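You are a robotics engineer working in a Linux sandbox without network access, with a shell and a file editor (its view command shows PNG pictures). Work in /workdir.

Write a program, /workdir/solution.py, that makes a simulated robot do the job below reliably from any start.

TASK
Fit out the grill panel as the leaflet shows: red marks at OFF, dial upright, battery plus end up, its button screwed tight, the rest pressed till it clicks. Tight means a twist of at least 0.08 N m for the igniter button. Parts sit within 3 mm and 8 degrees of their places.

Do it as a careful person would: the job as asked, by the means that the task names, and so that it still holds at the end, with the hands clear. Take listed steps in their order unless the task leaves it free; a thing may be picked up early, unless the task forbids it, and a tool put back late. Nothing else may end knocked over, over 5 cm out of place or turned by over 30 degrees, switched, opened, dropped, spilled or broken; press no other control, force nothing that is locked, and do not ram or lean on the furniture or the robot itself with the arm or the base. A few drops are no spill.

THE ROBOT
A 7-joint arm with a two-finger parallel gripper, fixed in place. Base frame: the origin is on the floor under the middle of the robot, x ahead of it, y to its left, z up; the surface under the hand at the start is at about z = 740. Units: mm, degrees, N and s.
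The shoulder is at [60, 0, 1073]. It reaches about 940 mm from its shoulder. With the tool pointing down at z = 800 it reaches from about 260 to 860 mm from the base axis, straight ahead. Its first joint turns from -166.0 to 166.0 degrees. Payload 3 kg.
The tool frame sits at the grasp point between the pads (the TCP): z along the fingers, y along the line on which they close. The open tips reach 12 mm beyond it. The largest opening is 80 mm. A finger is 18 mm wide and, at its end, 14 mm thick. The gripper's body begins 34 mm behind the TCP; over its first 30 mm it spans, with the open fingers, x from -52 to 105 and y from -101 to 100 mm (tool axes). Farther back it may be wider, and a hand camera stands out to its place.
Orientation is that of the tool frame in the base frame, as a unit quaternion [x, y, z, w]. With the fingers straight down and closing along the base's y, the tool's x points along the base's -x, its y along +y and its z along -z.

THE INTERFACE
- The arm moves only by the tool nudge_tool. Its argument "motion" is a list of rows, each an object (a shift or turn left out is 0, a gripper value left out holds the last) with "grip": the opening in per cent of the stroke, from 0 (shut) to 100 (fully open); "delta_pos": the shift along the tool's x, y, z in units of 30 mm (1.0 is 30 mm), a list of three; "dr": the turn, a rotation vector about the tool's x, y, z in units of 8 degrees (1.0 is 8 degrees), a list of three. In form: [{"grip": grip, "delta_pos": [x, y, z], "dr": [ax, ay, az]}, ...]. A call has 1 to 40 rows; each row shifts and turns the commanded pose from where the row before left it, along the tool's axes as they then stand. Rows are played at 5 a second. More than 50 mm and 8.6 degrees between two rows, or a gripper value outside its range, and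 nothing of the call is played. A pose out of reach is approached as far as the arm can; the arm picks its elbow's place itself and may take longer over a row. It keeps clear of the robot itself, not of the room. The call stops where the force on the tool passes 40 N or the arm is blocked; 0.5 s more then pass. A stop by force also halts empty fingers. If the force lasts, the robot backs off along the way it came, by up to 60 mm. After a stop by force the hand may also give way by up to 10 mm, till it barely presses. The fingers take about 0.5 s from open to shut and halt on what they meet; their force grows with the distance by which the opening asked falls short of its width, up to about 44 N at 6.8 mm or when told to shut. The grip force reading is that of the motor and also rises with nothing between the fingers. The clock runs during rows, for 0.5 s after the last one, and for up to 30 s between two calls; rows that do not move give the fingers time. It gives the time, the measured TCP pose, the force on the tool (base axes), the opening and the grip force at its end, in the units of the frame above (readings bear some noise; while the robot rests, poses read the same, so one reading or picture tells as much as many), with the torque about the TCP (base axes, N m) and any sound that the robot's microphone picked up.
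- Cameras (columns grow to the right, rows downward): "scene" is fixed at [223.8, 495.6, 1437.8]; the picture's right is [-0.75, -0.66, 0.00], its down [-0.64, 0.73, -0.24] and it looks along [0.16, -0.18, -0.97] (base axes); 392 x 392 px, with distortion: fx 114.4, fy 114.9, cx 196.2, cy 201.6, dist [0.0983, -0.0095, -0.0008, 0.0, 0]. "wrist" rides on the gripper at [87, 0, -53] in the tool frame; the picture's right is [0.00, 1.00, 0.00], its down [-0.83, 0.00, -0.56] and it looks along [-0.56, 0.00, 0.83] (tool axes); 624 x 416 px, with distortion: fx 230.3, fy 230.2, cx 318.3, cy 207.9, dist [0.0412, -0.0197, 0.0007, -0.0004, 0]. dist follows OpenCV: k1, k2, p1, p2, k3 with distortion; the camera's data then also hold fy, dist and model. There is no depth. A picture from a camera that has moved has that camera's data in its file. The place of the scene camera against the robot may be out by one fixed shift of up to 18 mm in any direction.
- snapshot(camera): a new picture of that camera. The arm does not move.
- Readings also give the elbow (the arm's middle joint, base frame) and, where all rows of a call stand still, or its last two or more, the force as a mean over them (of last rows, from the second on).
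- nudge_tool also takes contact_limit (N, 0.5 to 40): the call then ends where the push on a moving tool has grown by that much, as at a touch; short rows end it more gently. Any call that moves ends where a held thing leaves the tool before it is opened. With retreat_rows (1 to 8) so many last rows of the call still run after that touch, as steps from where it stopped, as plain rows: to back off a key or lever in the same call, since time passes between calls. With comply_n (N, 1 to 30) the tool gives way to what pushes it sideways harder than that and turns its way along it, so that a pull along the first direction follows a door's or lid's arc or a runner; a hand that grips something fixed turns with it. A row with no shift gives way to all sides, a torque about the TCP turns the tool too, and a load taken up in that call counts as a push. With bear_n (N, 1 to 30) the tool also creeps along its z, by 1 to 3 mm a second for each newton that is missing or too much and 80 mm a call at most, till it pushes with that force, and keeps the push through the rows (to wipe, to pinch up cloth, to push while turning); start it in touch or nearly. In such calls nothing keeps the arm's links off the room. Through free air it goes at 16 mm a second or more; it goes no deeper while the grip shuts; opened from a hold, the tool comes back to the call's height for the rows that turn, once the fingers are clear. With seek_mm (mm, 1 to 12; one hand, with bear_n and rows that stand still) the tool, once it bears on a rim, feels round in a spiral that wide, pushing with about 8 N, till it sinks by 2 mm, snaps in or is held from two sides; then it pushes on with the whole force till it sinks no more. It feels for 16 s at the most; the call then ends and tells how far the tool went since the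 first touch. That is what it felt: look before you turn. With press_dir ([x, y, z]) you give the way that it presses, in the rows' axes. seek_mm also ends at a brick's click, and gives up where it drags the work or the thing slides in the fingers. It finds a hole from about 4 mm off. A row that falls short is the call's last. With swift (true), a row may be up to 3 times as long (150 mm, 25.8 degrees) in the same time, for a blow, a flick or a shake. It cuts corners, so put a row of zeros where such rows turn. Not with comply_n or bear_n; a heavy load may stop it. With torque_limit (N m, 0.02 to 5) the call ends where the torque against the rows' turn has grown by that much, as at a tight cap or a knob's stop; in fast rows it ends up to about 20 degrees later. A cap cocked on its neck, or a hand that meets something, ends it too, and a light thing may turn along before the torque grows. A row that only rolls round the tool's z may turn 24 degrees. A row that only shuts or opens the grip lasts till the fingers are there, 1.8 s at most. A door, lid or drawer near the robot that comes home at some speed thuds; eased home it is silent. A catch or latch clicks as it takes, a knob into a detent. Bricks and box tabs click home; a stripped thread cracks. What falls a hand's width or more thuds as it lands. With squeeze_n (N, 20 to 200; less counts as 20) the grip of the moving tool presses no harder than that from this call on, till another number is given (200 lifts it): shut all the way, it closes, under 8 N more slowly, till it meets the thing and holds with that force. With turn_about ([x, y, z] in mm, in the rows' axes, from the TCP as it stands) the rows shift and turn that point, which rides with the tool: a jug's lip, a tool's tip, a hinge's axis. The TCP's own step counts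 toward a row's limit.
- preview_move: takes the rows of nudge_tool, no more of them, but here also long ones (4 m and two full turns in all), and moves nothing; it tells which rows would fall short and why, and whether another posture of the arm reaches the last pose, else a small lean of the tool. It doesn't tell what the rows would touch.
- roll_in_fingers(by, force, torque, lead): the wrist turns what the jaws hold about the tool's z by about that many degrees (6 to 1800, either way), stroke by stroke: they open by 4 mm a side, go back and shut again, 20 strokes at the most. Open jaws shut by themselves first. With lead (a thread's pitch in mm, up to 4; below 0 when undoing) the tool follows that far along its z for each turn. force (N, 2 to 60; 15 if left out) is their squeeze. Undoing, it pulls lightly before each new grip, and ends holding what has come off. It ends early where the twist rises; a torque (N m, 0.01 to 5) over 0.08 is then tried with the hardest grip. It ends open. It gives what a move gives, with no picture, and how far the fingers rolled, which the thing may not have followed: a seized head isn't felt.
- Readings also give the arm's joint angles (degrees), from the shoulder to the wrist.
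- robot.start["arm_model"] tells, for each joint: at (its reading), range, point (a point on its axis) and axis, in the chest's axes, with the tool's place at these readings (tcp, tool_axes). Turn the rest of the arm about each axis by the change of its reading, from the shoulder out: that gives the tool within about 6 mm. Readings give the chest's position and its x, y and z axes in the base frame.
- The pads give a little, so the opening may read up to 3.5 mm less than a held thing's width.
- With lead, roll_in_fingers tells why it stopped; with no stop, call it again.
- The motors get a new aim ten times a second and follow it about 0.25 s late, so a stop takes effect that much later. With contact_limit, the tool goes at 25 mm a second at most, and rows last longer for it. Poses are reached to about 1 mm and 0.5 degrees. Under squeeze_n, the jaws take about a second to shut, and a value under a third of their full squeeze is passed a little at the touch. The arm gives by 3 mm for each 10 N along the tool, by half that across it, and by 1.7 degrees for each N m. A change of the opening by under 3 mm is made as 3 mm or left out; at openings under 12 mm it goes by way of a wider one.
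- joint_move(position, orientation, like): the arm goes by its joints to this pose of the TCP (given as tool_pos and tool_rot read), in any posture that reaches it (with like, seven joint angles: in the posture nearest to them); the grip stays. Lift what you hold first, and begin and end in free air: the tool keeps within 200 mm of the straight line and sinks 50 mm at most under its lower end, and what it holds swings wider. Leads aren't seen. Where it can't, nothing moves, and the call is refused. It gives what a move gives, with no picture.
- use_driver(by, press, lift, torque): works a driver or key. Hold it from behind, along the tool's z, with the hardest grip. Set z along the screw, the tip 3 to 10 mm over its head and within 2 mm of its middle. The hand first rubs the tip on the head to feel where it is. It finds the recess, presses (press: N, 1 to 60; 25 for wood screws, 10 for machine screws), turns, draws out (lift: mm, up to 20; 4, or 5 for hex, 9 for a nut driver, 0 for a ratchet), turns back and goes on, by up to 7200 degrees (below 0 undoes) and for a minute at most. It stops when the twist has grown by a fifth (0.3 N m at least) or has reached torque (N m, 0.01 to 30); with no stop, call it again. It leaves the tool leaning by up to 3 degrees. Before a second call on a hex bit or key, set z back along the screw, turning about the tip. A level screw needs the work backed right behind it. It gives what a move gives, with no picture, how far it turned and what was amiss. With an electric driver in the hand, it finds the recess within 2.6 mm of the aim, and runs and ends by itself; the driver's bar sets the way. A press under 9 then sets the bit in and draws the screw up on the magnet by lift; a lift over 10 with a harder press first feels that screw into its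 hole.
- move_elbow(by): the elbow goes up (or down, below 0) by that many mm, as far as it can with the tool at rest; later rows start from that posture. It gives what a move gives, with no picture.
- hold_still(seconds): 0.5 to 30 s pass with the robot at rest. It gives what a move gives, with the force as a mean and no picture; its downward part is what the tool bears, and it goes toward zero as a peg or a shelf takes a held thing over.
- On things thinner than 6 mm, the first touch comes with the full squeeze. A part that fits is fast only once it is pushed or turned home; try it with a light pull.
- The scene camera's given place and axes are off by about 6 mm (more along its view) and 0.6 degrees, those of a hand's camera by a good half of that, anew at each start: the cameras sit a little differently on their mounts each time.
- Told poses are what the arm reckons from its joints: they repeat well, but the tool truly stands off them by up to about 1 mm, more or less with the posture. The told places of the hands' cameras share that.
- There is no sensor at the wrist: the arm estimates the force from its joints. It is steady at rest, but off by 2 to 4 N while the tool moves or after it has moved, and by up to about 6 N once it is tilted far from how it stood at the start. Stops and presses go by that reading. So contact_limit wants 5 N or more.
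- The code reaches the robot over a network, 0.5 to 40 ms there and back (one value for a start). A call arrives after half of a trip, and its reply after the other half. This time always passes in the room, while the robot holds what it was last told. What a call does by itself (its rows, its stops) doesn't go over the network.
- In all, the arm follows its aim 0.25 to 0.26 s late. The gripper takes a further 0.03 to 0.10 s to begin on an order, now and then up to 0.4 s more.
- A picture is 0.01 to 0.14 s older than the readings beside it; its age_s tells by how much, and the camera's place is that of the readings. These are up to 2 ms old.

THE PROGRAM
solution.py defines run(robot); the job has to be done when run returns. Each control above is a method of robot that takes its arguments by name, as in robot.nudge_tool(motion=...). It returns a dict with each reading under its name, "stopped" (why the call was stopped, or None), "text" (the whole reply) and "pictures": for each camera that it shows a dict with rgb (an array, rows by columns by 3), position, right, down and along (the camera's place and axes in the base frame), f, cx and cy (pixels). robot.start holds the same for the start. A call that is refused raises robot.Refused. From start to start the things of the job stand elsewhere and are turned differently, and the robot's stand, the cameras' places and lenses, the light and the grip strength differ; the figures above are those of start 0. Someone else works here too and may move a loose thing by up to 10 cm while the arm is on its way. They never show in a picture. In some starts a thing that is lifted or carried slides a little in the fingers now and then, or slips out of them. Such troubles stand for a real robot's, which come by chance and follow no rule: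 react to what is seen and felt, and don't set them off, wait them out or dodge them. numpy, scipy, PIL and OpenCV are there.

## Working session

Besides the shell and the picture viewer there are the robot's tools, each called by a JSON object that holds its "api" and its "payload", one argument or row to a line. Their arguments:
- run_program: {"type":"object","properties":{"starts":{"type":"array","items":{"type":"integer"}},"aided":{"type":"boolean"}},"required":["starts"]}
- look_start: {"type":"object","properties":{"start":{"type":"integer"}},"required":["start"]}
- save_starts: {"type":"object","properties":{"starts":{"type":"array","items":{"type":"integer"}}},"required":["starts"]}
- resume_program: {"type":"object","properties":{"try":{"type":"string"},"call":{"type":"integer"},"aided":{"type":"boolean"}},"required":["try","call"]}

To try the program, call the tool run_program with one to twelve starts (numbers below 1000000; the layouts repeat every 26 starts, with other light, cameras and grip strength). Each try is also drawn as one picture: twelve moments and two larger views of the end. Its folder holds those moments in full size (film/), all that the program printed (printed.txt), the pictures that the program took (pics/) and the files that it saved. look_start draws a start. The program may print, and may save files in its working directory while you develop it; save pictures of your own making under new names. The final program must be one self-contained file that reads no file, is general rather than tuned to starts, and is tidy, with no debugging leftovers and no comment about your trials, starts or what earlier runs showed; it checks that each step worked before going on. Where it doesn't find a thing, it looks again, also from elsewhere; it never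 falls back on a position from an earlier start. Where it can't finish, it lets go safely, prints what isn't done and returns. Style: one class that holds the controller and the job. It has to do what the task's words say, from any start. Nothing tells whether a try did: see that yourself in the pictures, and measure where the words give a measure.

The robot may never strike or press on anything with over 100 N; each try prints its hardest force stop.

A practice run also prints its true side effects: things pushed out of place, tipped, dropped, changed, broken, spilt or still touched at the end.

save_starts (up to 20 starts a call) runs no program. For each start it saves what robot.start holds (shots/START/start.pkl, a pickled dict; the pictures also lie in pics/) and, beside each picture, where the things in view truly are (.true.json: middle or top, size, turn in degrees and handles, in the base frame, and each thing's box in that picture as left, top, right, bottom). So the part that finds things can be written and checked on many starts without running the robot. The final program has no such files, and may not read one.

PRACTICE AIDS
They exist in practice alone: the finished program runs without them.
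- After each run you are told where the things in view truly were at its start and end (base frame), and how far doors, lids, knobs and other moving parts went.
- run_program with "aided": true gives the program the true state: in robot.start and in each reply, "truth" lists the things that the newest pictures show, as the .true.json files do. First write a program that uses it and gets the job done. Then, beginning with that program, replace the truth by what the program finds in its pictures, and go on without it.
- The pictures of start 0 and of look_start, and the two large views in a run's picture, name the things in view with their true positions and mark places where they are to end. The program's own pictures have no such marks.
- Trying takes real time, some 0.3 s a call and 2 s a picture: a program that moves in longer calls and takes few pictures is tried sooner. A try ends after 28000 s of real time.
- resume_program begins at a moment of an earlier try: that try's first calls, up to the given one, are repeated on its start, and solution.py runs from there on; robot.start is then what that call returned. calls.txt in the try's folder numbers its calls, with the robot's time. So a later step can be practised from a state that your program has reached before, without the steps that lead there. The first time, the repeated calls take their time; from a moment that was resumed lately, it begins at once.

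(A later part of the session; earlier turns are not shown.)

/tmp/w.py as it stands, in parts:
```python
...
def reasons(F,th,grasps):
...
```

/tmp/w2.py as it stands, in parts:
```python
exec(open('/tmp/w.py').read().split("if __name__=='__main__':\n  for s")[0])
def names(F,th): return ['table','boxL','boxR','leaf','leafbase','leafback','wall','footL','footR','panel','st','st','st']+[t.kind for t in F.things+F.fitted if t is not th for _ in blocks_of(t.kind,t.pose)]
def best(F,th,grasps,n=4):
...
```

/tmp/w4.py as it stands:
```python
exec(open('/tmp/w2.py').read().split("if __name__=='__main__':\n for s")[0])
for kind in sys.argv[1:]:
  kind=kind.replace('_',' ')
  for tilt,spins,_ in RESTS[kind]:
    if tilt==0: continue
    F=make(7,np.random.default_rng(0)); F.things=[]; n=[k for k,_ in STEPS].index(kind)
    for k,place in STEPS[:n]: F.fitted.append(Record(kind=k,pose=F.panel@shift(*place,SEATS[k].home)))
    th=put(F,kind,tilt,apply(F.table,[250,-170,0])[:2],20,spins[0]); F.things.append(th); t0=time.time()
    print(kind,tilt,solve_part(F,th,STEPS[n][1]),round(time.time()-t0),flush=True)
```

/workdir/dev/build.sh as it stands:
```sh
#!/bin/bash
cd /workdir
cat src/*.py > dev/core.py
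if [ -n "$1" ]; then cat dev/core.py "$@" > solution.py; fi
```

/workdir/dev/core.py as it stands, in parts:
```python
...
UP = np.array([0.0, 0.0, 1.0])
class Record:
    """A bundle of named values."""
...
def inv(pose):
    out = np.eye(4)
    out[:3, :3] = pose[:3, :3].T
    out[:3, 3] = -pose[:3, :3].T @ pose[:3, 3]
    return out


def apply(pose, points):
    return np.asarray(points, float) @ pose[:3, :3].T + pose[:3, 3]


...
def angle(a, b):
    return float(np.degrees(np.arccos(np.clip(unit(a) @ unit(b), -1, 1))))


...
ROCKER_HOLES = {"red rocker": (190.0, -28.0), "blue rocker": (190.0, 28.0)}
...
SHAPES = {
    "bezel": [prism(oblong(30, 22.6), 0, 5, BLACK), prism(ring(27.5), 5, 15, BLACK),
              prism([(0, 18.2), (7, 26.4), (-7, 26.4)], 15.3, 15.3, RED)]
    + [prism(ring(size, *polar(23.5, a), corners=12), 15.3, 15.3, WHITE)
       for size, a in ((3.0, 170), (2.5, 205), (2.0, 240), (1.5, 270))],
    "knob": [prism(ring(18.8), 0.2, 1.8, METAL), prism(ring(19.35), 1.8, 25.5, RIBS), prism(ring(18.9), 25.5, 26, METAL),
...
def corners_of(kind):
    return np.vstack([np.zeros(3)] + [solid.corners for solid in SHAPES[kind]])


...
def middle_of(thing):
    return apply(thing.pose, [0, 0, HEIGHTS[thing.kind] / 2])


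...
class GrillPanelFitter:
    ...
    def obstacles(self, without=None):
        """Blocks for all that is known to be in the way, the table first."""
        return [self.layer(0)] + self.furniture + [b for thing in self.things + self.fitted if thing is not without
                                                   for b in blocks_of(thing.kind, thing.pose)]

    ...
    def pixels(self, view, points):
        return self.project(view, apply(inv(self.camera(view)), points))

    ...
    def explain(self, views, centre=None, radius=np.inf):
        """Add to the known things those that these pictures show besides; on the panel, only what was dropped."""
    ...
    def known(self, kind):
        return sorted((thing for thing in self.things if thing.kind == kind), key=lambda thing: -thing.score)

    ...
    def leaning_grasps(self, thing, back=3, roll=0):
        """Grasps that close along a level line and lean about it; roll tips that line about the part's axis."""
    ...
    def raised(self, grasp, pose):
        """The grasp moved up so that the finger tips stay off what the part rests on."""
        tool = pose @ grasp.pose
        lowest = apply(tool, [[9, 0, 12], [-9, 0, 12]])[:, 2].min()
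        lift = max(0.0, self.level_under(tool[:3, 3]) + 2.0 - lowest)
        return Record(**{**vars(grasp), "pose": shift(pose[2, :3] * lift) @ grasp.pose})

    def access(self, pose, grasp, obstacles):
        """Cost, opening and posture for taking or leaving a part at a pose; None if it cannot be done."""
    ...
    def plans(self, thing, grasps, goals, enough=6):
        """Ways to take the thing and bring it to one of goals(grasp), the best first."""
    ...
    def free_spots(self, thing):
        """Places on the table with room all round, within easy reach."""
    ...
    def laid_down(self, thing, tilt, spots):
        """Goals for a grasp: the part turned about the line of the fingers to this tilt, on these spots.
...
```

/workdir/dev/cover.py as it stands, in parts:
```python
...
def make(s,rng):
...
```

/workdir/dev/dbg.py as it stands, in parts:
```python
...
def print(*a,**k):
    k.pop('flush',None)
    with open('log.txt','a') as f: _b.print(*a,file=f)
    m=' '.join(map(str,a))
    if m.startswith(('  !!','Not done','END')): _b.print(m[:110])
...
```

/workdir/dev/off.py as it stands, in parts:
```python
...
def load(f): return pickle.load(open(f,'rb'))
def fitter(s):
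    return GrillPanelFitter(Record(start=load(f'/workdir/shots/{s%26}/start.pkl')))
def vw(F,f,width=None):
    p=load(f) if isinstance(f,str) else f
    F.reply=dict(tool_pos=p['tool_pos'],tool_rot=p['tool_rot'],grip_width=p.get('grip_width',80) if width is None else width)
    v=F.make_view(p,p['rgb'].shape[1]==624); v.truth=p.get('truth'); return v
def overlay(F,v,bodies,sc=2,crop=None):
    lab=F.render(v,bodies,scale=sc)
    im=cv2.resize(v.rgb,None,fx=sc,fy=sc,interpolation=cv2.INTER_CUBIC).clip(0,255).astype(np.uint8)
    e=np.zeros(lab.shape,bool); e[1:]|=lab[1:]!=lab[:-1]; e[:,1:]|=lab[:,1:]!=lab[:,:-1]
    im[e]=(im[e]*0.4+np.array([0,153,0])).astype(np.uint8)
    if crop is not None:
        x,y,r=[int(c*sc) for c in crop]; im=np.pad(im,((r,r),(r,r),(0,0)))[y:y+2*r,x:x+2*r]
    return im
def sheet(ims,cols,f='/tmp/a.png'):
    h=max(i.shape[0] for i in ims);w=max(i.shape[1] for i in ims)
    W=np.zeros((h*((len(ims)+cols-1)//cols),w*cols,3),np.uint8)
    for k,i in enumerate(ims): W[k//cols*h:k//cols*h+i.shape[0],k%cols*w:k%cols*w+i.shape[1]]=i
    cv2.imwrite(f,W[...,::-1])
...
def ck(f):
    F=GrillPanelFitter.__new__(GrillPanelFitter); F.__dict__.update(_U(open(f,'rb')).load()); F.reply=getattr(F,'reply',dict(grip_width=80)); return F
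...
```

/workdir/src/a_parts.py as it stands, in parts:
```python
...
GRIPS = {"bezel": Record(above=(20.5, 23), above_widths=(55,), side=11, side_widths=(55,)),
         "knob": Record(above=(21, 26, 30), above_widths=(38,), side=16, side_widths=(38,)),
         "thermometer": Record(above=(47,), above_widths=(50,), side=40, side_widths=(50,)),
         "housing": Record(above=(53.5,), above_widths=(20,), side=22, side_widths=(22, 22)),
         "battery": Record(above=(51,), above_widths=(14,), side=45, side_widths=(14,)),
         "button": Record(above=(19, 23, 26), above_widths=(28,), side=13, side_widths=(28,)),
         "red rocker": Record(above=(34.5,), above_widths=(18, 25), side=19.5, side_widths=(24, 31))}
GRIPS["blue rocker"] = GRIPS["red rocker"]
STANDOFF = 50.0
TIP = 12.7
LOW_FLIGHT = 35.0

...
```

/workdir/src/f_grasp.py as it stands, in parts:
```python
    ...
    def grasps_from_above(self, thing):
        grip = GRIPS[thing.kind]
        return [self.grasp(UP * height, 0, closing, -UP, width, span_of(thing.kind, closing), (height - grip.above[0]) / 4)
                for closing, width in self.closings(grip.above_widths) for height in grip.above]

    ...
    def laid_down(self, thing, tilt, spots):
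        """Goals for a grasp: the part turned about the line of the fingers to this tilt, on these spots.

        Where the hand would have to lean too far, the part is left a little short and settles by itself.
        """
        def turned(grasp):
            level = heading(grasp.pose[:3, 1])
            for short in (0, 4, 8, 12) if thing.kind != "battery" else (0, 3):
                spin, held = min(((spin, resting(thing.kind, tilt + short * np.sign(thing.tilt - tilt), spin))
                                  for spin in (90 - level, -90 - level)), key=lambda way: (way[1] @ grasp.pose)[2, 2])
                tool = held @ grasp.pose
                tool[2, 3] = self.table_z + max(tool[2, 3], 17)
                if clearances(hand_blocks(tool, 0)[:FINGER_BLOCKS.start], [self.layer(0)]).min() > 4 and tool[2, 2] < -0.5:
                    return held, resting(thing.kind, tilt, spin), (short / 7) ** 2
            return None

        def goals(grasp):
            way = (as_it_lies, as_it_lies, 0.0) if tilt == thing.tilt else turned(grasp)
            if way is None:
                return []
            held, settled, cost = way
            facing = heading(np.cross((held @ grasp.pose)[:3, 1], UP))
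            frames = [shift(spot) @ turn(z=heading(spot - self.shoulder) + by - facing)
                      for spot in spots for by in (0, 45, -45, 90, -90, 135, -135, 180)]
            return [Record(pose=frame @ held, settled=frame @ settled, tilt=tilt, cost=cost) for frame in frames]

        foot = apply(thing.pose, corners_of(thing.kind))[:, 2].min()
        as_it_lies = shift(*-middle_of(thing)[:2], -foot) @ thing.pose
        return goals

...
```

```bash
cd /workdir && pkill -f w4.py; python3 - <<'E'
def sub(f,a,b):
    s=open('src/'+f).read(); assert s.count(a)==1,(f,a,s.count(a)); open('src/'+f,'w').write(s.replace(a,b))
sub('a_parts.py','''GRIPS["blue rocker"] = GRIPS["red rocker"]
''','''GRIPS["blue rocker"] = GRIPS["red rocker"]
UPSIDE_DOWN_GRIPS = {"bezel": Record(side=6.5, side_widths=(55,)),
                     **dict.fromkeys(ROCKER_HOLES, Record(side=4.5, side_widths=(18.5, 25.4)))}
''')
sub('f_grasp.py','''        grip = GRIPS[thing.kind]
        if thing.tilt % 180:
''','''        grip = thing.tilt == 180 and UPSIDE_DOWN_GRIPS.get(thing.kind) or GRIPS[thing.kind]
        if thing.tilt % 180:
''')
E
dev/build.sh; export OMP_NUM_THREADS=1; (timeout 400 python3 /tmp/w4.py knob thermometer battery > /tmp/n3.txt 2>&1 &) ; timeout 400 python3 /tmp/w4.py red_rocker bezel; sleep 5; cat /tmp/n3.txt
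```

```text
red rocker 81 ['81>0(27>50 s4)', ''] 2
red rocker 82 ['82>0(45>33 s4)', ''] 2
red rocker 180 ['DRAG0', 'DRAG0', 'DRAG0', 'DRAG0', 'DRAG0', 'DRAG0', 'NONE or slid free'] 65
bezel 90 ['90>0(57>29 s4)', ''] 1
bezel 180 ['180>90(27>59 s4)', '90>0(36>46 s8)', ''] 5
knob 90 ['90>0(33>49 s8)', ''] 2
knob 180 ['180>90(32>50 s8)', '90>0(33>49 s8)', ''] 6
thermometer 54 ['fit39>15'] 0
thermometer 90 ['90>54(9>27 s0)', 'fit39>15'] 3
thermometer 180 ['180>90(47>39 s4)', '90>54(9>27 s0)', 'fit42>12'] 18
battery 90 ['90>0(45>45 s0)', ''] 3
```

```bash
cd /workdir && cat > /tmp/w5.py <<'E'
exec(open('/tmp/w2.py').read().split("if __name__=='__main__':\n for s")[0])
kind='red rocker'
F=make(7,np.random.default_rng(0)); F.things=[]
th=put(F,kind,180,apply(F.table,[250,-170,0])[:2],20,0); F.things.append(th)
G=F.leaning_grasps(th); print(reasons(F,th,G))
goals=F.laid_down(th,81,F.free_spots(th))
for g in G[:19]:
    g=F.raised(g,th.pose); o=goals(g)
    if o:
        f=F.raised(g,o[0].pose); print(round(angle((th.pose@g.pose)[:3,2],-UP)),round(angle((o[0].pose@g.pose)[:3,2],-UP)),o[0].cost,apply(inv(f.pose),f.centre),(o[0].pose@f.pose)[2,3]-740,bool(F.access(o[0].pose,f,F.obstacles(th))),bool(F.access(th.pose,f,F.obstacles(th))))
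print(len(F.plans(th,G,goals)))
E
OMP_NUM_THREADS=1 python3 /tmp/w5.py
```

```text
{'ok': 63, 'hit': 11, 'open/back': 1, 'hit+far': 1}
40 47 2.9387755102040813 [0. 0. 3.] 18.238501716678797 True False
47 48 0.32653061224489793 [-0.45 -0.    3.4 ] 16.717870705602877 True False
0
```

```bash
cd /workdir && python3 - <<'E'
def sub(f,a,b):
    s=open('src/'+f).read(); assert s.count(a)==1,(f,a,s.count(a)); open('src/'+f,'w').write(s.replace(a,b))
sub('f_grasp.py','''            for short in (0, 4, 8, 12) if thing.kind != "battery" else (0, 3):
''','''            for short in range(0, most + 1, 4):
''')
sub('f_grasp.py','''        foot = apply(thing.pose, corners_of(thing.kind))[:, 2].min()
        as_it''','''        most = 4 if thing.kind == "battery" else 20 if thing.kind in ROCKER_HOLES and tilt else 12
        foot = apply(thing.pose, corners_of(thing.kind))[:, 2].min()
        as_it''')
E
dev/build.sh dev/dbg.py dev/trace.py; export OMP_NUM_THREADS=1; timeout 400 python3 /tmp/w4.py red_rocker
cat > /tmp/g.py <<'E'
exec(open('/workdir/dev/off.py').read())
F=ck('/workdir/runs/031_start60/step0.ck'); F.strays={'battery','blue rocker'}; F.things=[t for t in F.things if t.kind not in F.strays]
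V=[vw(F,f'/workdir/runs/031_start60/v{n:03d}.pkl') for n in (12,13)]
print([(t.kind,t.tilt,round(t.score)) for t in F.explain(V)])
E
python3 /tmp/g.py
```

```text
red rocker 81 ['81>0(27>50 s4)', ''] 2
red rocker 82 ['82>0(45>33 s4)', ''] 1
red rocker 180 ['180>81(32>47 s20)', '81>0(27>50 s4)', ''] 5
[]
```

{"api": "run_program", "payload": {
  "starts": [86,93,28,51,52,96],
  "aided": true
}}

```text
start 86: the program ran to its end; ended at 1100 s after 561 calls; force stops 0; side effects: panel red on the floor; picture: runs/033_start86/film.png
truly, at the start (base frame, mm): knob bezel middle [469.0, 288.0, 747.0], turned -35.0 degrees; knob bezel middle [335.0, 599.0, 747.0], turned -148.0 degrees; knob bezel middle [431.0, 669.0, 747.0], turned 119.0 degrees; burner knob middle [169.0, 515.0, 754.0], turned 123.0 degrees; burner knob middle [346.0, 336.0, 754.0], turned -83.0 degrees; burner knob middle [326.0, 732.0, 754.0], turned 11.0 degrees; grill thermometer middle [541.0, 97.0, 763.0], turned -91.0 degrees; igniter housing middle [738.0, -41.0, 754.0], turned -161.0 degrees; igniter button middle [724.0, 93.0, 754.0], turned -70.0 degrees; blue rocker middle [864.0, 82.0, 751.0], turned -9.0 degrees; red rocker middle [462.0, 204.0, 751.0], turned 150.0 degrees
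truly, at the end (base frame, mm): knob bezel middle [476.0, 475.0, 798.0], turned -45.0 degrees; knob bezel middle [533.0, 419.0, 798.0], turned -45.0 degrees; knob bezel middle [590.0, 362.0, 798.0], turned -46.0 degrees; burner knob middle [477.0, 475.0, 819.0], turned -45.0 degrees; burner knob middle [533.0, 419.0, 819.0], turned -45.0 degrees; burner knob middle [590.0, 362.0, 819.0], turned -44.0 degrees; grill thermometer middle [424.0, 528.0, 787.0], turned -45.0 degrees; igniter housing middle [639.0, 313.0, 786.0], turned 135.0 degrees; igniter button middle [639.0, 313.0, 814.0], turned -29.0 degrees; blue rocker middle [702.0, 290.0, 793.0], turned 135.0 degrees; parts block middle [864.0, 271.0, 759.0], turned -56.0 degrees; leaflet middle [738.0, 587.0, 873.0], turned -45.0 degrees
  !! the knob slipped in the fingers (pic39 call 188)
  !! the housing slipped in the fingers (pic57 call 287)
  !! the red rocker slipped in the fingers (pic82 call 416)
Not done: the red rocker: it was not found
END t=1100 real=1313s

start 93: the program ran to its end; ended at 1159 s after 591 calls; force stops 0; side effects: none; picture: runs/033_start93/film.png
truly, at the start (base frame, mm): knob bezel middle [477.0, -152.0, 747.0], turned 90.0 degrees; knob bezel middle [547.0, 205.0, 747.0], turned -89.0 degrees; knob bezel middle [689.0, 255.0, 747.0], turned -129.0 degrees; igniter battery middle [719.0, -477.0, 785.0], turned -95.0 degrees; burner knob middle [465.0, 174.0, 754.0], turned -116.0 degrees; burner knob middle [376.0, -91.0, 754.0], turned 168.0 degrees; burner knob middle [705.0, 114.0, 754.0], turned 105.0 degrees; grill thermometer middle [782.0, -413.0, 765.0], turned 88.0 degrees; igniter housing middle [356.0, -219.0, 754.0], turned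 131.0 degrees; igniter button middle [447.0, -526.0, 754.0], turned -103.0 degrees; blue rocker middle [609.0, -380.0, 751.0], turned -13.0 degrees; red rocker middle [522.0, -387.0, 751.0], turned -83.0 degrees
truly, at the end (base frame, mm): knob bezel middle [603.0, -81.0, 798.0], turned -90.0 degrees; knob bezel middle [603.0, -1.0, 798.0], turned -91.0 degrees; knob bezel middle [602.0, -161.0, 798.0], turned -90.0 degrees; burner knob middle [602.0, -1.0, 819.0], turned -90.0 degrees; burner knob middle [603.0, -161.0, 819.0], turned -89.0 degrees; burner knob middle [603.0, -81.0, 819.0], turned -90.0 degrees; grill thermometer middle [603.0, 74.0, 787.0], turned -90.0 degrees; igniter housing middle [603.0, -231.0, 786.0], turned -90.0 degrees; igniter button middle [603.0, -231.0, 814.0], turned -54.0 degrees; blue rocker middle [631.0, -291.0, 793.0], turned 90.0 degrees; red rocker middle [575.0, -291.0, 793.0], turned -90.0 degrees; parts block middle [723.0, -437.0, 759.0], turned -95.0 degrees; leaflet middle [866.0, -106.0, 873.0], turned -90.0 degrees
  !! the knob is no longer where it was (pic29 call 122)
END t=1159 real=1374s

start 28: the program ran to its end; ended at 5 s after 3 calls; force stops 0; side effects: none; picture: runs/033_start28/film.png
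truly, at the start (base frame, mm): knob bezel middle [120.0, 568.0, 747.0], turned -25.0 degrees; knob bezel middle [354.0, 502.0, 747.0], turned -110.0 degrees; knob bezel middle [396.0, 739.0, 747.0], turned -10.0 degrees; igniter battery middle [815.0, 315.0, 785.0], turned -83.0 degrees; burner knob middle [249.0, 620.0, 754.0], turned -145.0 degrees; burner knob middle [261.0, 684.0, 754.0], turned -79.0 degrees; burner knob middle [276.0, 751.0, 754.0], turned -69.0 degrees; grill thermometer middle [609.0, 58.0, 763.0], turned 66.0 degrees; igniter housing middle [786.0, 168.0, 754.0], turned 13.0 degrees; igniter button middle [586.0, 204.0, 754.0], turned -87.0 degrees; blue rocker middle [539.0, 278.0, 751.0], turned 128.0 degrees; red rocker middle [466.0, 366.0, 751.0], turned 41.0 degrees
truly, at the end (base frame, mm): knob bezel middle [120.0, 568.0, 747.0], turned -25.0 degrees; knob bezel middle [354.0, 502.0, 747.0], turned -110.0 degrees; knob bezel middle [396.0, 739.0, 747.0], turned -10.0 degrees; igniter battery middle [815.0, 315.0, 785.0], turned -83.0 degrees; burner knob middle [249.0, 620.0, 754.0], turned -145.0 degrees; burner knob middle [261.0, 684.0, 754.0], turned -79.0 degrees; burner knob middle [276.0, 751.0, 754.0], turned -69.0 degrees; grill thermometer middle [609.0, 58.0, 763.0], turned 66.0 degrees; igniter housing middle [786.0, 168.0, 754.0], turned 13.0 degrees; igniter button middle [586.0, 204.0, 754.0], turned -87.0 degrees; blue rocker middle [539.0, 278.0, 751.0], turned 128.0 degrees; red rocker middle [466.0, 366.0, 751.0], turned 41.0 degrees
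  !! a move was refused: it found no way there; nothing moved (pic0 call 3)
Not done: the whole job: a move was refused: it found no way there; nothing moved
END t=5 real=4s

start 51: the program ran to its end; ended at 1059 s after 478 calls; force stops 0; side effects: none; picture: runs/033_start51/film.png
truly, at the start (base frame, mm): knob bezel middle [392.0, 455.0, 747.0], turned 66.0 degrees; knob bezel middle [263.0, 497.0, 747.0], turned -176.0 degrees; knob bezel middle [347.0, 725.0, 747.0], turned 64.0 degrees; igniter battery middle [778.0, 226.0, 785.0], turned -75.0 degrees; burner knob middle [430.0, 765.0, 754.0], turned -79.0 degrees; burner knob middle [149.0, 668.0, 754.0], turned 171.0 degrees; burner knob middle [184.0, 530.0, 754.0], turned 138.0 degrees; grill thermometer middle [440.0, 250.0, 763.0], turned -24.0 degrees; igniter housing middle [455.0, 340.0, 754.0], turned -28.0 degrees; igniter button middle [763.0, 124.0, 754.0], turned -176.0 degrees; blue rocker middle [531.0, 200.0, 751.0], turned -117.0 degrees; red rocker middle [670.0, 82.0, 751.0], turned 113.0 degrees
truly, at the end (base frame, mm): knob bezel middle [483.0, 519.0, 798.0], turned -45.0 degrees; knob bezel middle [427.0, 575.0, 798.0], turned -45.0 degrees; knob bezel middle [540.0, 462.0, 798.0], turned -45.0 degrees; burner knob middle [455.0, 820.0, 754.0], turned -73.0 degrees; burner knob middle [483.0, 519.0, 819.0], turned -45.0 degrees; burner knob middle [427.0, 575.0, 819.0], turned -45.0 degrees; grill thermometer middle [374.0, 628.0, 787.0], turned -45.0 degrees; igniter housing middle [589.0, 413.0, 786.0], turned 135.0 degrees; igniter button middle [589.0, 413.0, 814.0], turned -139.0 degrees; blue rocker middle [652.0, 390.0, 793.0], turned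 -45.0 degrees; red rocker middle [612.0, 350.0, 793.0], turned -45.0 degrees; parts block middle [768.0, 264.0, 759.0], turned -75.0 degrees; leaflet middle [687.0, 687.0, 873.0], turned -45.0 degrees
  !! the knob is no longer where it was (pic39 call 179)
  !! the knob cannot be reached (pic40 call 182)
  !! the knob cannot be reached (pic41 call 184)
  !! the knob cannot be reached (pic42 call 186)
  !! the knob cannot be reached (pic43 call 188)
  !! the knob cannot be reached (pic44 call 190)
  !! the knob cannot be reached (pic45 call 192)
  !! the knob cannot be reached (pic46 call 194)
  !! the knob cannot be reached (pic47 call 196)
  !! the knob cannot be reached (pic48 call 198)
  !! the knob cannot be reached (pic49 call 200)
  !! the knob cannot be reached (pic50 call 202)
  !! the knob cannot be reached (pic51 call 204)
  !! the knob cannot be reached (pic52 call 206)
  !! the knob cannot be reached (pic53 call 208)
  !! the knob cannot be reached (pic54 call 210)
Not done: the knob: the knob cannot be reached
END t=1059 real=1356s

start 52: the program ran to its end; ended at 1089 s after 519 calls; force stops 0; side effects: none; picture: runs/033_start52/film.png
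truly, at the start (base frame, mm): knob bezel middle [278.0, 439.0, 747.0], turned 169.0 degrees; knob bezel middle [122.0, 592.0, 747.0], turned -31.0 degrees; knob bezel middle [354.0, 743.0, 747.0], turned -119.0 degrees; burner knob middle [271.0, 708.0, 754.0], turned 23.0 degrees; burner knob middle [264.0, 816.0, 754.0], turned -124.0 degrees; burner knob middle [99.0, 750.0, 754.0], turned -159.0 degrees; grill thermometer middle [679.0, 295.0, 763.0], turned -96.0 degrees; igniter housing middle [395.0, 361.0, 754.0], turned -26.0 degrees; igniter button middle [760.0, 147.0, 754.0], turned -99.0 degrees; blue rocker middle [535.0, 174.0, 751.0], turned -117.0 degrees; red rocker middle [589.0, 258.0, 751.0], turned 47.0 degrees
truly, at the end (base frame, mm): knob bezel middle [377.0, 575.0, 798.0], turned -45.0 degrees; knob bezel middle [434.0, 518.0, 798.0], turned -45.0 degrees; knob bezel middle [490.0, 462.0, 798.0], turned -45.0 degrees; burner knob middle [377.0, 575.0, 819.0], turned -45.0 degrees; burner knob middle [490.0, 462.0, 819.0], turned -45.0 degrees; burner knob middle [433.0, 519.0, 819.0], turned -45.0 degrees; grill thermometer middle [324.0, 628.0, 787.0], turned -45.0 degrees; igniter housing middle [539.0, 413.0, 786.0], turned -135.0 degrees; igniter button middle [539.0, 413.0, 814.0], turned -78.0 degrees; blue rocker middle [602.0, 390.0, 793.0], turned -45.0 degrees; red rocker middle [562.0, 350.0, 793.0], turned 135.0 degrees; parts block middle [779.0, 336.0, 759.0], turned -61.0 degrees; leaflet middle [638.0, 687.0, 873.0], turned -45.0 degrees
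END t=1089 real=1306s

start 96: the program ran to its end; ended at 1154 s after 598 calls; force stops 0; side effects: none; picture: runs/033_start96/film.png
truly, at the start (base frame, mm): knob bezel middle [346.0, 359.0, 747.0], turned -60.0 degrees; knob bezel middle [697.0, 314.0, 747.0], turned -45.0 degrees; knob bezel middle [371.0, 254.0, 747.0], turned -141.0 degrees; igniter battery middle [702.0, -324.0, 785.0], turned -81.0 degrees; burner knob middle [581.0, 418.0, 754.0], turned 7.0 degrees; burner knob middle [426.0, 523.0, 754.0], turned 104.0 degrees; burner knob middle [598.0, 332.0, 754.0], turned -12.0 degrees; grill thermometer middle [732.0, -184.0, 765.0], turned 162.0 degrees; igniter housing middle [395.0, -268.0, 754.0], turned 12.0 degrees; igniter button middle [514.0, -375.0, 754.0], turned -94.0 degrees; blue rocker middle [644.0, -371.0, 751.0], turned -25.0 degrees; red rocker middle [605.0, -211.0, 751.0], turned 114.0 degrees; parts block middle [696.0, -284.0, 759.0], turned -81.0 degrees
truly, at the end (base frame, mm): knob bezel middle [602.0, 140.0, 798.0], turned -91.0 degrees; knob bezel middle [603.0, -20.0, 798.0], turned -91.0 degrees; knob bezel middle [603.0, 60.0, 798.0], turned -90.0 degrees; igniter battery middle [702.0, -324.0, 785.0], turned -81.0 degrees; burner knob middle [602.0, -20.0, 819.0], turned -90.0 degrees; burner knob middle [602.0, 60.0, 819.0], turned -90.0 degrees; burner knob middle [602.0, 140.0, 819.0], turned -90.0 degrees; grill thermometer middle [603.0, 215.0, 787.0], turned -90.0 degrees; igniter housing middle [395.0, -268.0, 754.0], turned 12.0 degrees; igniter button middle [514.0, -375.0, 754.0], turned -94.0 degrees; blue rocker middle [630.0, -150.0, 793.0], turned 90.0 degrees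; red rocker middle [574.0, -150.0, 793.0], turned 90.0 degrees; parts block middle [696.0, -284.0, 759.0], turned -81.0 degrees; leaflet middle [866.0, 35.0, 873.0], turned -90.0 degrees
  !! something has come too near the housing (pic60 call 306)
  !! something has come too near the housing (pic63 call 318)
  !! something has come too near the housing (pic66 call 330)
  !! something has come too near the housing (pic69 call 342)
  !! something has come too near the housing (pic72 call 354)
  !! something has come too near the housing (pic75 call 366)
  !! something has come too near the housing (pic78 call 378)
  !! something has come too near the housing (pic81 call 390)
  !! something has come too near the housing (pic84 call 402)
  !! something has come too near the housing (pic87 call 414)
  !! something has come too near the housing (pic90 call 426)
  !! something has come too near the housing (pic93 call 438)
  !! something has come too near the housing (pic96 call 450)
  !! something has come too near the housing (pic99 call 462)
  !! something has come too near the housing (pic102 call 474)
  !! something has come too near the housing (pic105 call 486)
Not done: the housing: something has come too near the housing
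Not done: the battery: the part under it is not fitted
Not done: the button: the part under it is not fitted
  !! the red rocker is no longer where it was (pic108 call 496)
END t=1154 real=1418s
```

```bash
cd /workdir && echo "-- 86"; grep -n -B7 -A4 "slipped" runs/033_start86/log.txt | cut -c1-140; echo "-- 28"; cut -c1-400 runs/033_start28/calls.log; echo "-- 96"; grep -m1 -B5 -A5 "too near" runs/033_start96/log.txt | cut -c1-140; echo "-- 51"; grep -m1 -B4 -A3 "no longer" runs/033_start51/log.txt | cut -c1-140
```

```text
-- 86
69-    bear6 moved [0. 0. 0.] Fz=6.4 
70-  check pic36 0.73 high 0.3 skew -0.2 seat[err [ 0.9 -0.9 -0.4] yaw -0.0 tilt 0]
71-=== knob done t=314 call=174
72-  found knob tilt 0 r=778 pic38 [err [ 0.2 -0.6 -0.2] yaw 0.1 tilt 0]
73-  plan c=0.4 lean 0->0 open 60.71034076503197/60.71034076503197 to seat (3s)
74-  confirm 0.91 moved [-0.1  0.  -0.3]
75-  picked w=37.7 [err [ 0.1 -0.6 -0.5] yaw -0.5 tilt 0]
76:  !! the knob slipped in the fingers (pic39 call 188)
77-  found knob tilt 0 r=780 pic43 [err [ 0.4  0.1 -0.1] yaw 0.4 tilt 0]
78-  plan c=0.4 lean 0->0 open 60.71034076503197/60.71034076503197 to seat (3s)
79-  confirm 0.9 moved [-0.1 -0.1 -0.2]
80-  picked w=37.4 [err [ 0.4  0.  -0.3] yaw -0.2 tilt 0]
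--
108-  confirm 0.98 moved [ 0.2  0.3 -0.3]
109-  picked w=22.0 [err [-0.  -0.2 -0.5] yaw 4.8 tilt 83]
110-  lowered False off [ 0.5 -0.1  0.8] F=[-2.6, 1.4, 1.2]
111-  found housing tilt 0 r=562 pic56 [err [ 0.2 -0.7 -0.3] yaw 2.7 tilt 0]
112-  plan c=0.4 lean 0->0 open 53.67626493683739/53.67626493683739 to seat (3s)
113-  confirm 1.0 moved [-0.1  0.3  0.1]
114-  picked w=19.7 [err [ 0.1 -0.4 -0.2] yaw 0.0 tilt 0]
115:  !! the housing slipped in the fingers (pic57 call 287)
116-  found housing tilt 0 r=563 pic61 [err [-0.2  0.  -0.4] yaw 3.6 tilt 0]
117-  plan c=0.4 lean 0->0 open 53.60844362209329/53.60844362209329 to seat (3s)
118-  confirm 0.88 moved [0.1 0.  0.1]
119-  picked w=19.7 [err [-0.   0.1 -0.3] yaw 0.1 tilt 0]
--
160-  rolled 2.0 z=0.1
161-  check pic79 0.90 high -0.2 skew 0.0 seat[err [ 0.9 -1.  -0.6] yaw -0.0 tilt 0]
162-=== button done t=816 call=398
163-  found red rocker tilt 81 r=451 pic81 [err [ 0.2 -0.   0.2] yaw 2.2 tilt 81]
164-  plan c=2.3 lean 45->32 open 52.7/52.7 to 0 (2s)
165-  confirm 0.85 moved [-0.  -0.2  0.2]
166-  picked w=30.4 [err [ 0.1 -0.2  0.4] yaw 0.9 tilt 81]
167:  !! the red rocker slipped in the fingers (pic82 call 416)
168-survey blue rocker81 block
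169-survey blue rocker81 block
170-survey blue rocker81 block
171-survey blue rocker81 block
-- 28
1 joint_move {} time: 3.0 | tool_pos: [299.8, 288.5, 1075.7] | tool_rot: [-0.359, 0.933, 0.006, 0.013] | force: [0.1, -0.7, 0.6] | ft_torque: [0.04, 0.0, -0.06] | grip_width: 80.0 | grip_force: 0.1 | joint angles: [48.9, -31.9, 1.3, 149.5, 0.8, 60.9, 7.6] | elbow: [-5.0, -72.0, 1385.1] | chest position: [0.1, -0.1, 1072.9] | chest axes: [[1.0, 0.0001, 0.0], [-0.0001, 1.0, 0.0], [0.0, 0.0, 1.0]]
2 joint_move {} time: 4.8 | tool_pos: [72.9, 397.1, 1068.2] | tool_rot: [-0.67, 0.742, 0.017, 0.014] | force: [0.6, 0.7, 0.1] | ft_torque: [0.01, -0.05, 0.06] | grip_width: 80.0 | grip_force: 0.1 | joint angles: [89.1, -27.7, -1.0, 147.6, -0.4, 57.5, 4.3] | elbow: [59.8, -73.9, 1391.0] | chest position: [0.1, -0.1, 1072.9] | chest axes: [[1.0, 0.0001, 0.0], [-0.0001, 1.0, 0.0], [0.0, 0.0, 1.0]]
3 joint_move {} time: 4.8 | tool_pos: [72.9, 397.1, 1068.2] | tool_rot: [-0.67, 0.742, 0.017, 0.014] | force: [0.6, 0.7, 0.1] | ft_torque: [0.01, -0.05, 0.06] | grip_width: 80.0 | grip_force: 0.1 | joint angles: [89.1, -27.7, -1.0, 147.6, -0.4, 57.5, 4.3] | elbow: [59.8, -73.9, 1391.0] | chest position: [0.1, -0.1, 1072.9] | chest axes: [[1.0, 0.0001, 0.0], [-0.0001, 1.0, 0.0], [0.0, 0.0, 1.0]]
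-- 96
  check pic57 0.85 high 0.3 skew 0.4 seat[err [-0.7 -0.2 -0.3] yaw 0.1 tilt 0]
=== thermometer done t=576 call=294
  found housing tilt 83 r=429 pic59 [err [-0.5 -0.6 -0.2] yaw 1.1 tilt 83]
  plan c=3.0 lean 45->34 open 53.67626493683739/53.67626493683739 to 0 (3s)
  confirm 0.89 moved [-0.1  0.1  0. ]
  !! something has come too near the housing (pic60 call 306)
  found housing tilt 83 r=429 pic62 [err [-0.4 -0.7 -0.1] yaw 2.2 tilt 83]
  plan c=3.0 lean 45->34 open 53.67626493683739/53.67626493683739 to 0 (3s)
  confirm 0.89 moved [-0.2  0.5  0.2]
  !! something has come too near the housing (pic63 call 318)
  found housing tilt 83 r=429 pic65 [err [-0.4 -0.4 -0.3] yaw 1.9 tilt 83]
-- 51
=== knob done t=311 call=170
  found knob tilt 0 r=849 pic38 [err [-0.7 -0.1  0.3] yaw -0.1 tilt 0]
  plan c=0.4 lean 0->0 open 60.79340041315212/60.79340041315212 to seat (2s)
  plan c=2.0 lean 17->17 open 60.79340041315212/60.79340041315212 to 0 (6s)
  !! the knob is no longer where it was (pic39 call 179)
  found knob tilt 0 r=910 pic40 [err [-0.4 -0.5 -0.1] yaw 0.7 tilt 0]
  !! the knob cannot be reached (pic40 call 182)
  found knob tilt 0 r=910 pic41 [err [-0.4 -0.5 -0.1] yaw 3.6 tilt 0]
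```

```bash
cd /workdir && export OMP_NUM_THREADS=1; awk '$1>=408 && $1<=419' runs/033_start86/calls.log | sed 's/| elbow.*chest axes: [^|]*//; s/ft_torque: [^|]*|//; s/tool_rot: [^|]*|//' | cut -c1-330; cat > /tmp/d.py <<'E'
exec(open('/workdir/dev/off.py').read())
F=ck('/workdir/runs/033_start96/step7.ck')
V=[vw(F,f'/workdir/runs/033_start96/v{n:03d}.pkl') for n in (58,59,60)]
th=F.known('housing')[0]
print([(t.kind,t.tilt,round(t.score),round(t.area),middle_of(t)-middle_of(th)) for t in F.explain(V[2:],middle_of(th),110)])
G=ck('/workdir/runs/033_start86/step10.ck')
U=[vw(G,f'/workdir/runs/033_start86/v{n:03d}.pkl') for n in (82,83)]
sheet([overlay(F,V[2],[(SHAPES[t.kind],t.pose) for t in F.things],1),V[1].rgb.astype(np.uint8)]+[v.rgb.astype(np.uint8) for v in U],2)
E
python3 /tmp/d.py
```

```text
409 nudge_tool {'motion': 8, 'contact_limit': 10} time: 836.7 | tool_pos: [481.9, 193.3, 772.3] |  force: [-1.4, 0.2, 0.2] |  grip_width: 53.4 | grip_force: 0.0 | joint angles: [13.0, 35.6, 1.3, 117.4, 31.7, 66.1, 20.6] 
410 nudge_tool {'motion': 4, 'contact_limit': 10} time: 838.0 | tool_pos: [472.9, 197.4, 761.9] |  force: [-1.9, 1.2, 0.3] |  grip_width: 53.4 | grip_force: 0.1 | joint angles: [13.2, 36.0, 1.9, 119.0, 33.0, 63.8, 19.8] 
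411 nudge_tool {'motion': 2, 'contact_limit': 10} time: 838.9 | tool_pos: [467.5, 200.6, 756.4] |  force: [-1.9, 0.7, 0.6] |  grip_width: 53.4 | grip_force: 0.0 | joint angles: [13.6, 36.6, 2.1, 119.2, 32.9, 63.3, 19.9] 
412 nudge_tool {'motion': 1} time: 840.3 | tool_pos: [467.7, 200.4, 756.2] |  force: [-2.3, 0.4, 0.7] | mean force: [-2.24, 0.47, 0.68] |  grip_width: 30.4 | grip_force: 24.9 | joint angles: [13.6, 36.6, 2.1, 119.2, 32.9, 63.3, 19.9] 
413 nudge_tool {'motion': 5} time: 841.9 | tool_pos: [467.1, 200.4, 791.2] |  force: [-1.8, 0.0, 0.0] |  grip_width: 30.4 | grip_force: 24.9 | joint angles: [13.5, 31.6, 1.9, 121.0, 32.1, 66.1, 21.5] 
414 nudge_tool {'motion': 2} time: 844.8 | tool_pos: [466.6, 200.7, 821.6] |  force: [-1.0, -0.5, -0.1] |  grip_width: 30.4 | grip_force: 25.2 | joint angles: [13.4, 27.5, 1.9, 122.2, 31.6, 68.8, 23.0] 
415 joint_move {} time: 847.6 | tool_pos: [469.3, 197.8, 859.3] |  force: [-0.1, 0.9, 1.0] |  grip_width: 30.4 | grip_force: 24.8 | joint angles: [14.0, 20.6, 2.8, 124.8, 25.8, 67.5, -65.7] 
416 joint_move {} time: 851.5 | tool_pos: [470.5, 195.3, 892.0] |  force: [-2.1, 0.1, 0.5] | mean force: [-2.04, 0.18, 0.33] |  grip_width: 0.0 | grip_force: 18.7 | joint angles: [14.5, 12.7, 4.4, 129.5, 20.3, 62.5, -144.3] | heard: thud, thud
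417 joint_move {} time: 856.2 | tool_pos: [490.7, 206.1, 856.8] |  force: [-0.9, -0.1, 0.4] |  grip_width: 0.0 | grip_force: 18.6 | joint angles: [26.7, 20.1, -1.1, 123.4, 0.3, 60.4, -0.1] 
419 joint_move {} time: 859.8 | tool_pos: [473.9, 191.9, 859.6] |  force: [0.2, -0.6, -0.3] |  grip_width: 0.0 | grip_force: 18.3 | joint angles: [23.8, 7.5, 1.1, 146.9, -14.4, 24.2, -97.8] 
[('thermometer', 0, 486, 214, array([-93.93,  -8.51,   8.68])), ('thermometer', 54, 152, 74, array([-115.37,   31.8 ,    0.79]))]
```

View /tmp/a.png

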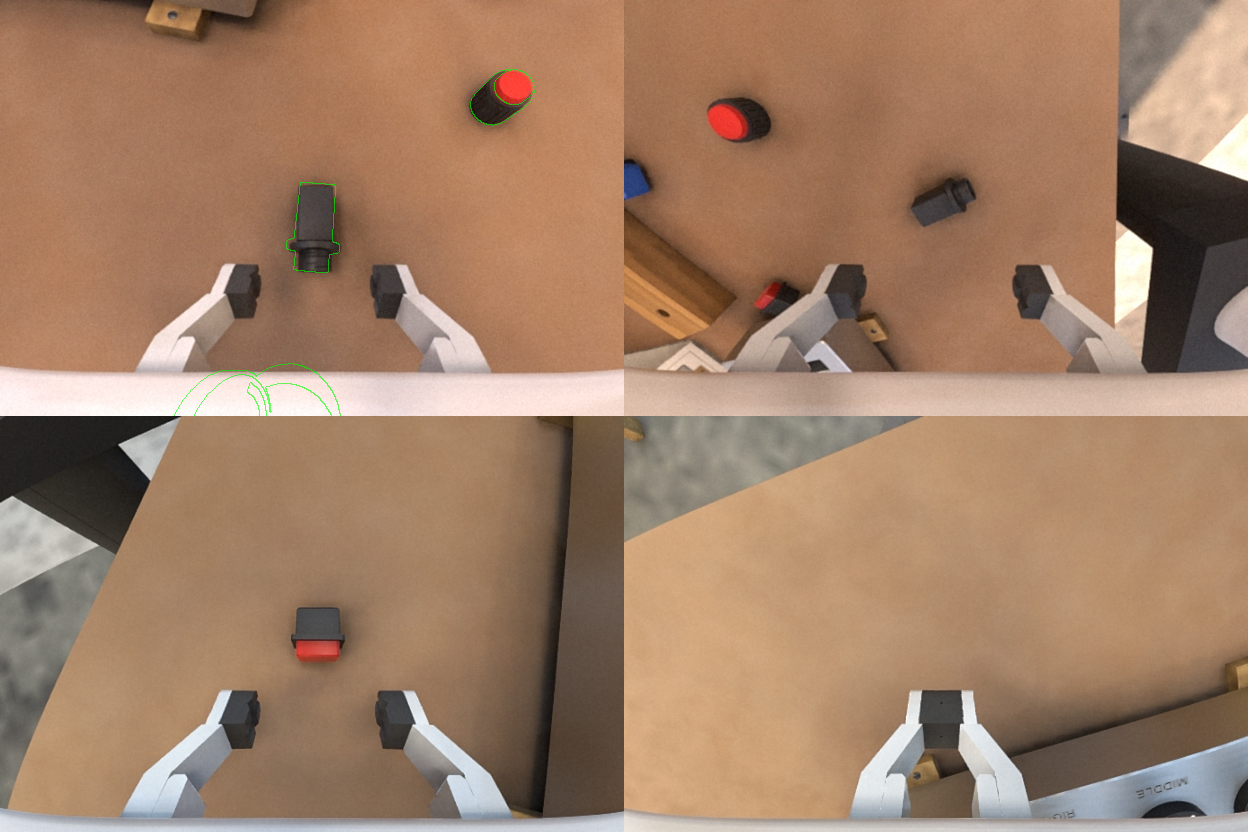

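```bash
cd /workdir && export OMP_NUM_THREADS=1; cat > /tmp/d.py <<'E'
exec(open('/workdir/dev/off.py').read())
ims=[]
for f in sorted(glob.glob('/workdir/runs/03[013]_start*/v013.pkl')):
    p=load(f); F=fitter(0); F.mount_error=p['mount']; v=vw(F,p)
    px=F.pixels(v,apply(v.tool,[[22,y,-33.5] for y in (-100,-50,0,50,100)]))
    im=v.rgb.clip(0,255).astype(np.uint8).copy(); cv2.polylines(im,[px.round().astype(np.int32)],False,(0,255,0)); ims.append(im[346:])
    print(round(v.lens[0,0]),round(v.lens[1,2]),end='; ')
sheet(ims,2)
E
python3 /tmp/d.py
```

```text
230 208; 230 208; 230 208; 230 208; 230 208; 230 208; 230 208; 230 208; 230 208; 230 208; 230 208; 230 208; 230 208; 230 208; 230 208; 
```

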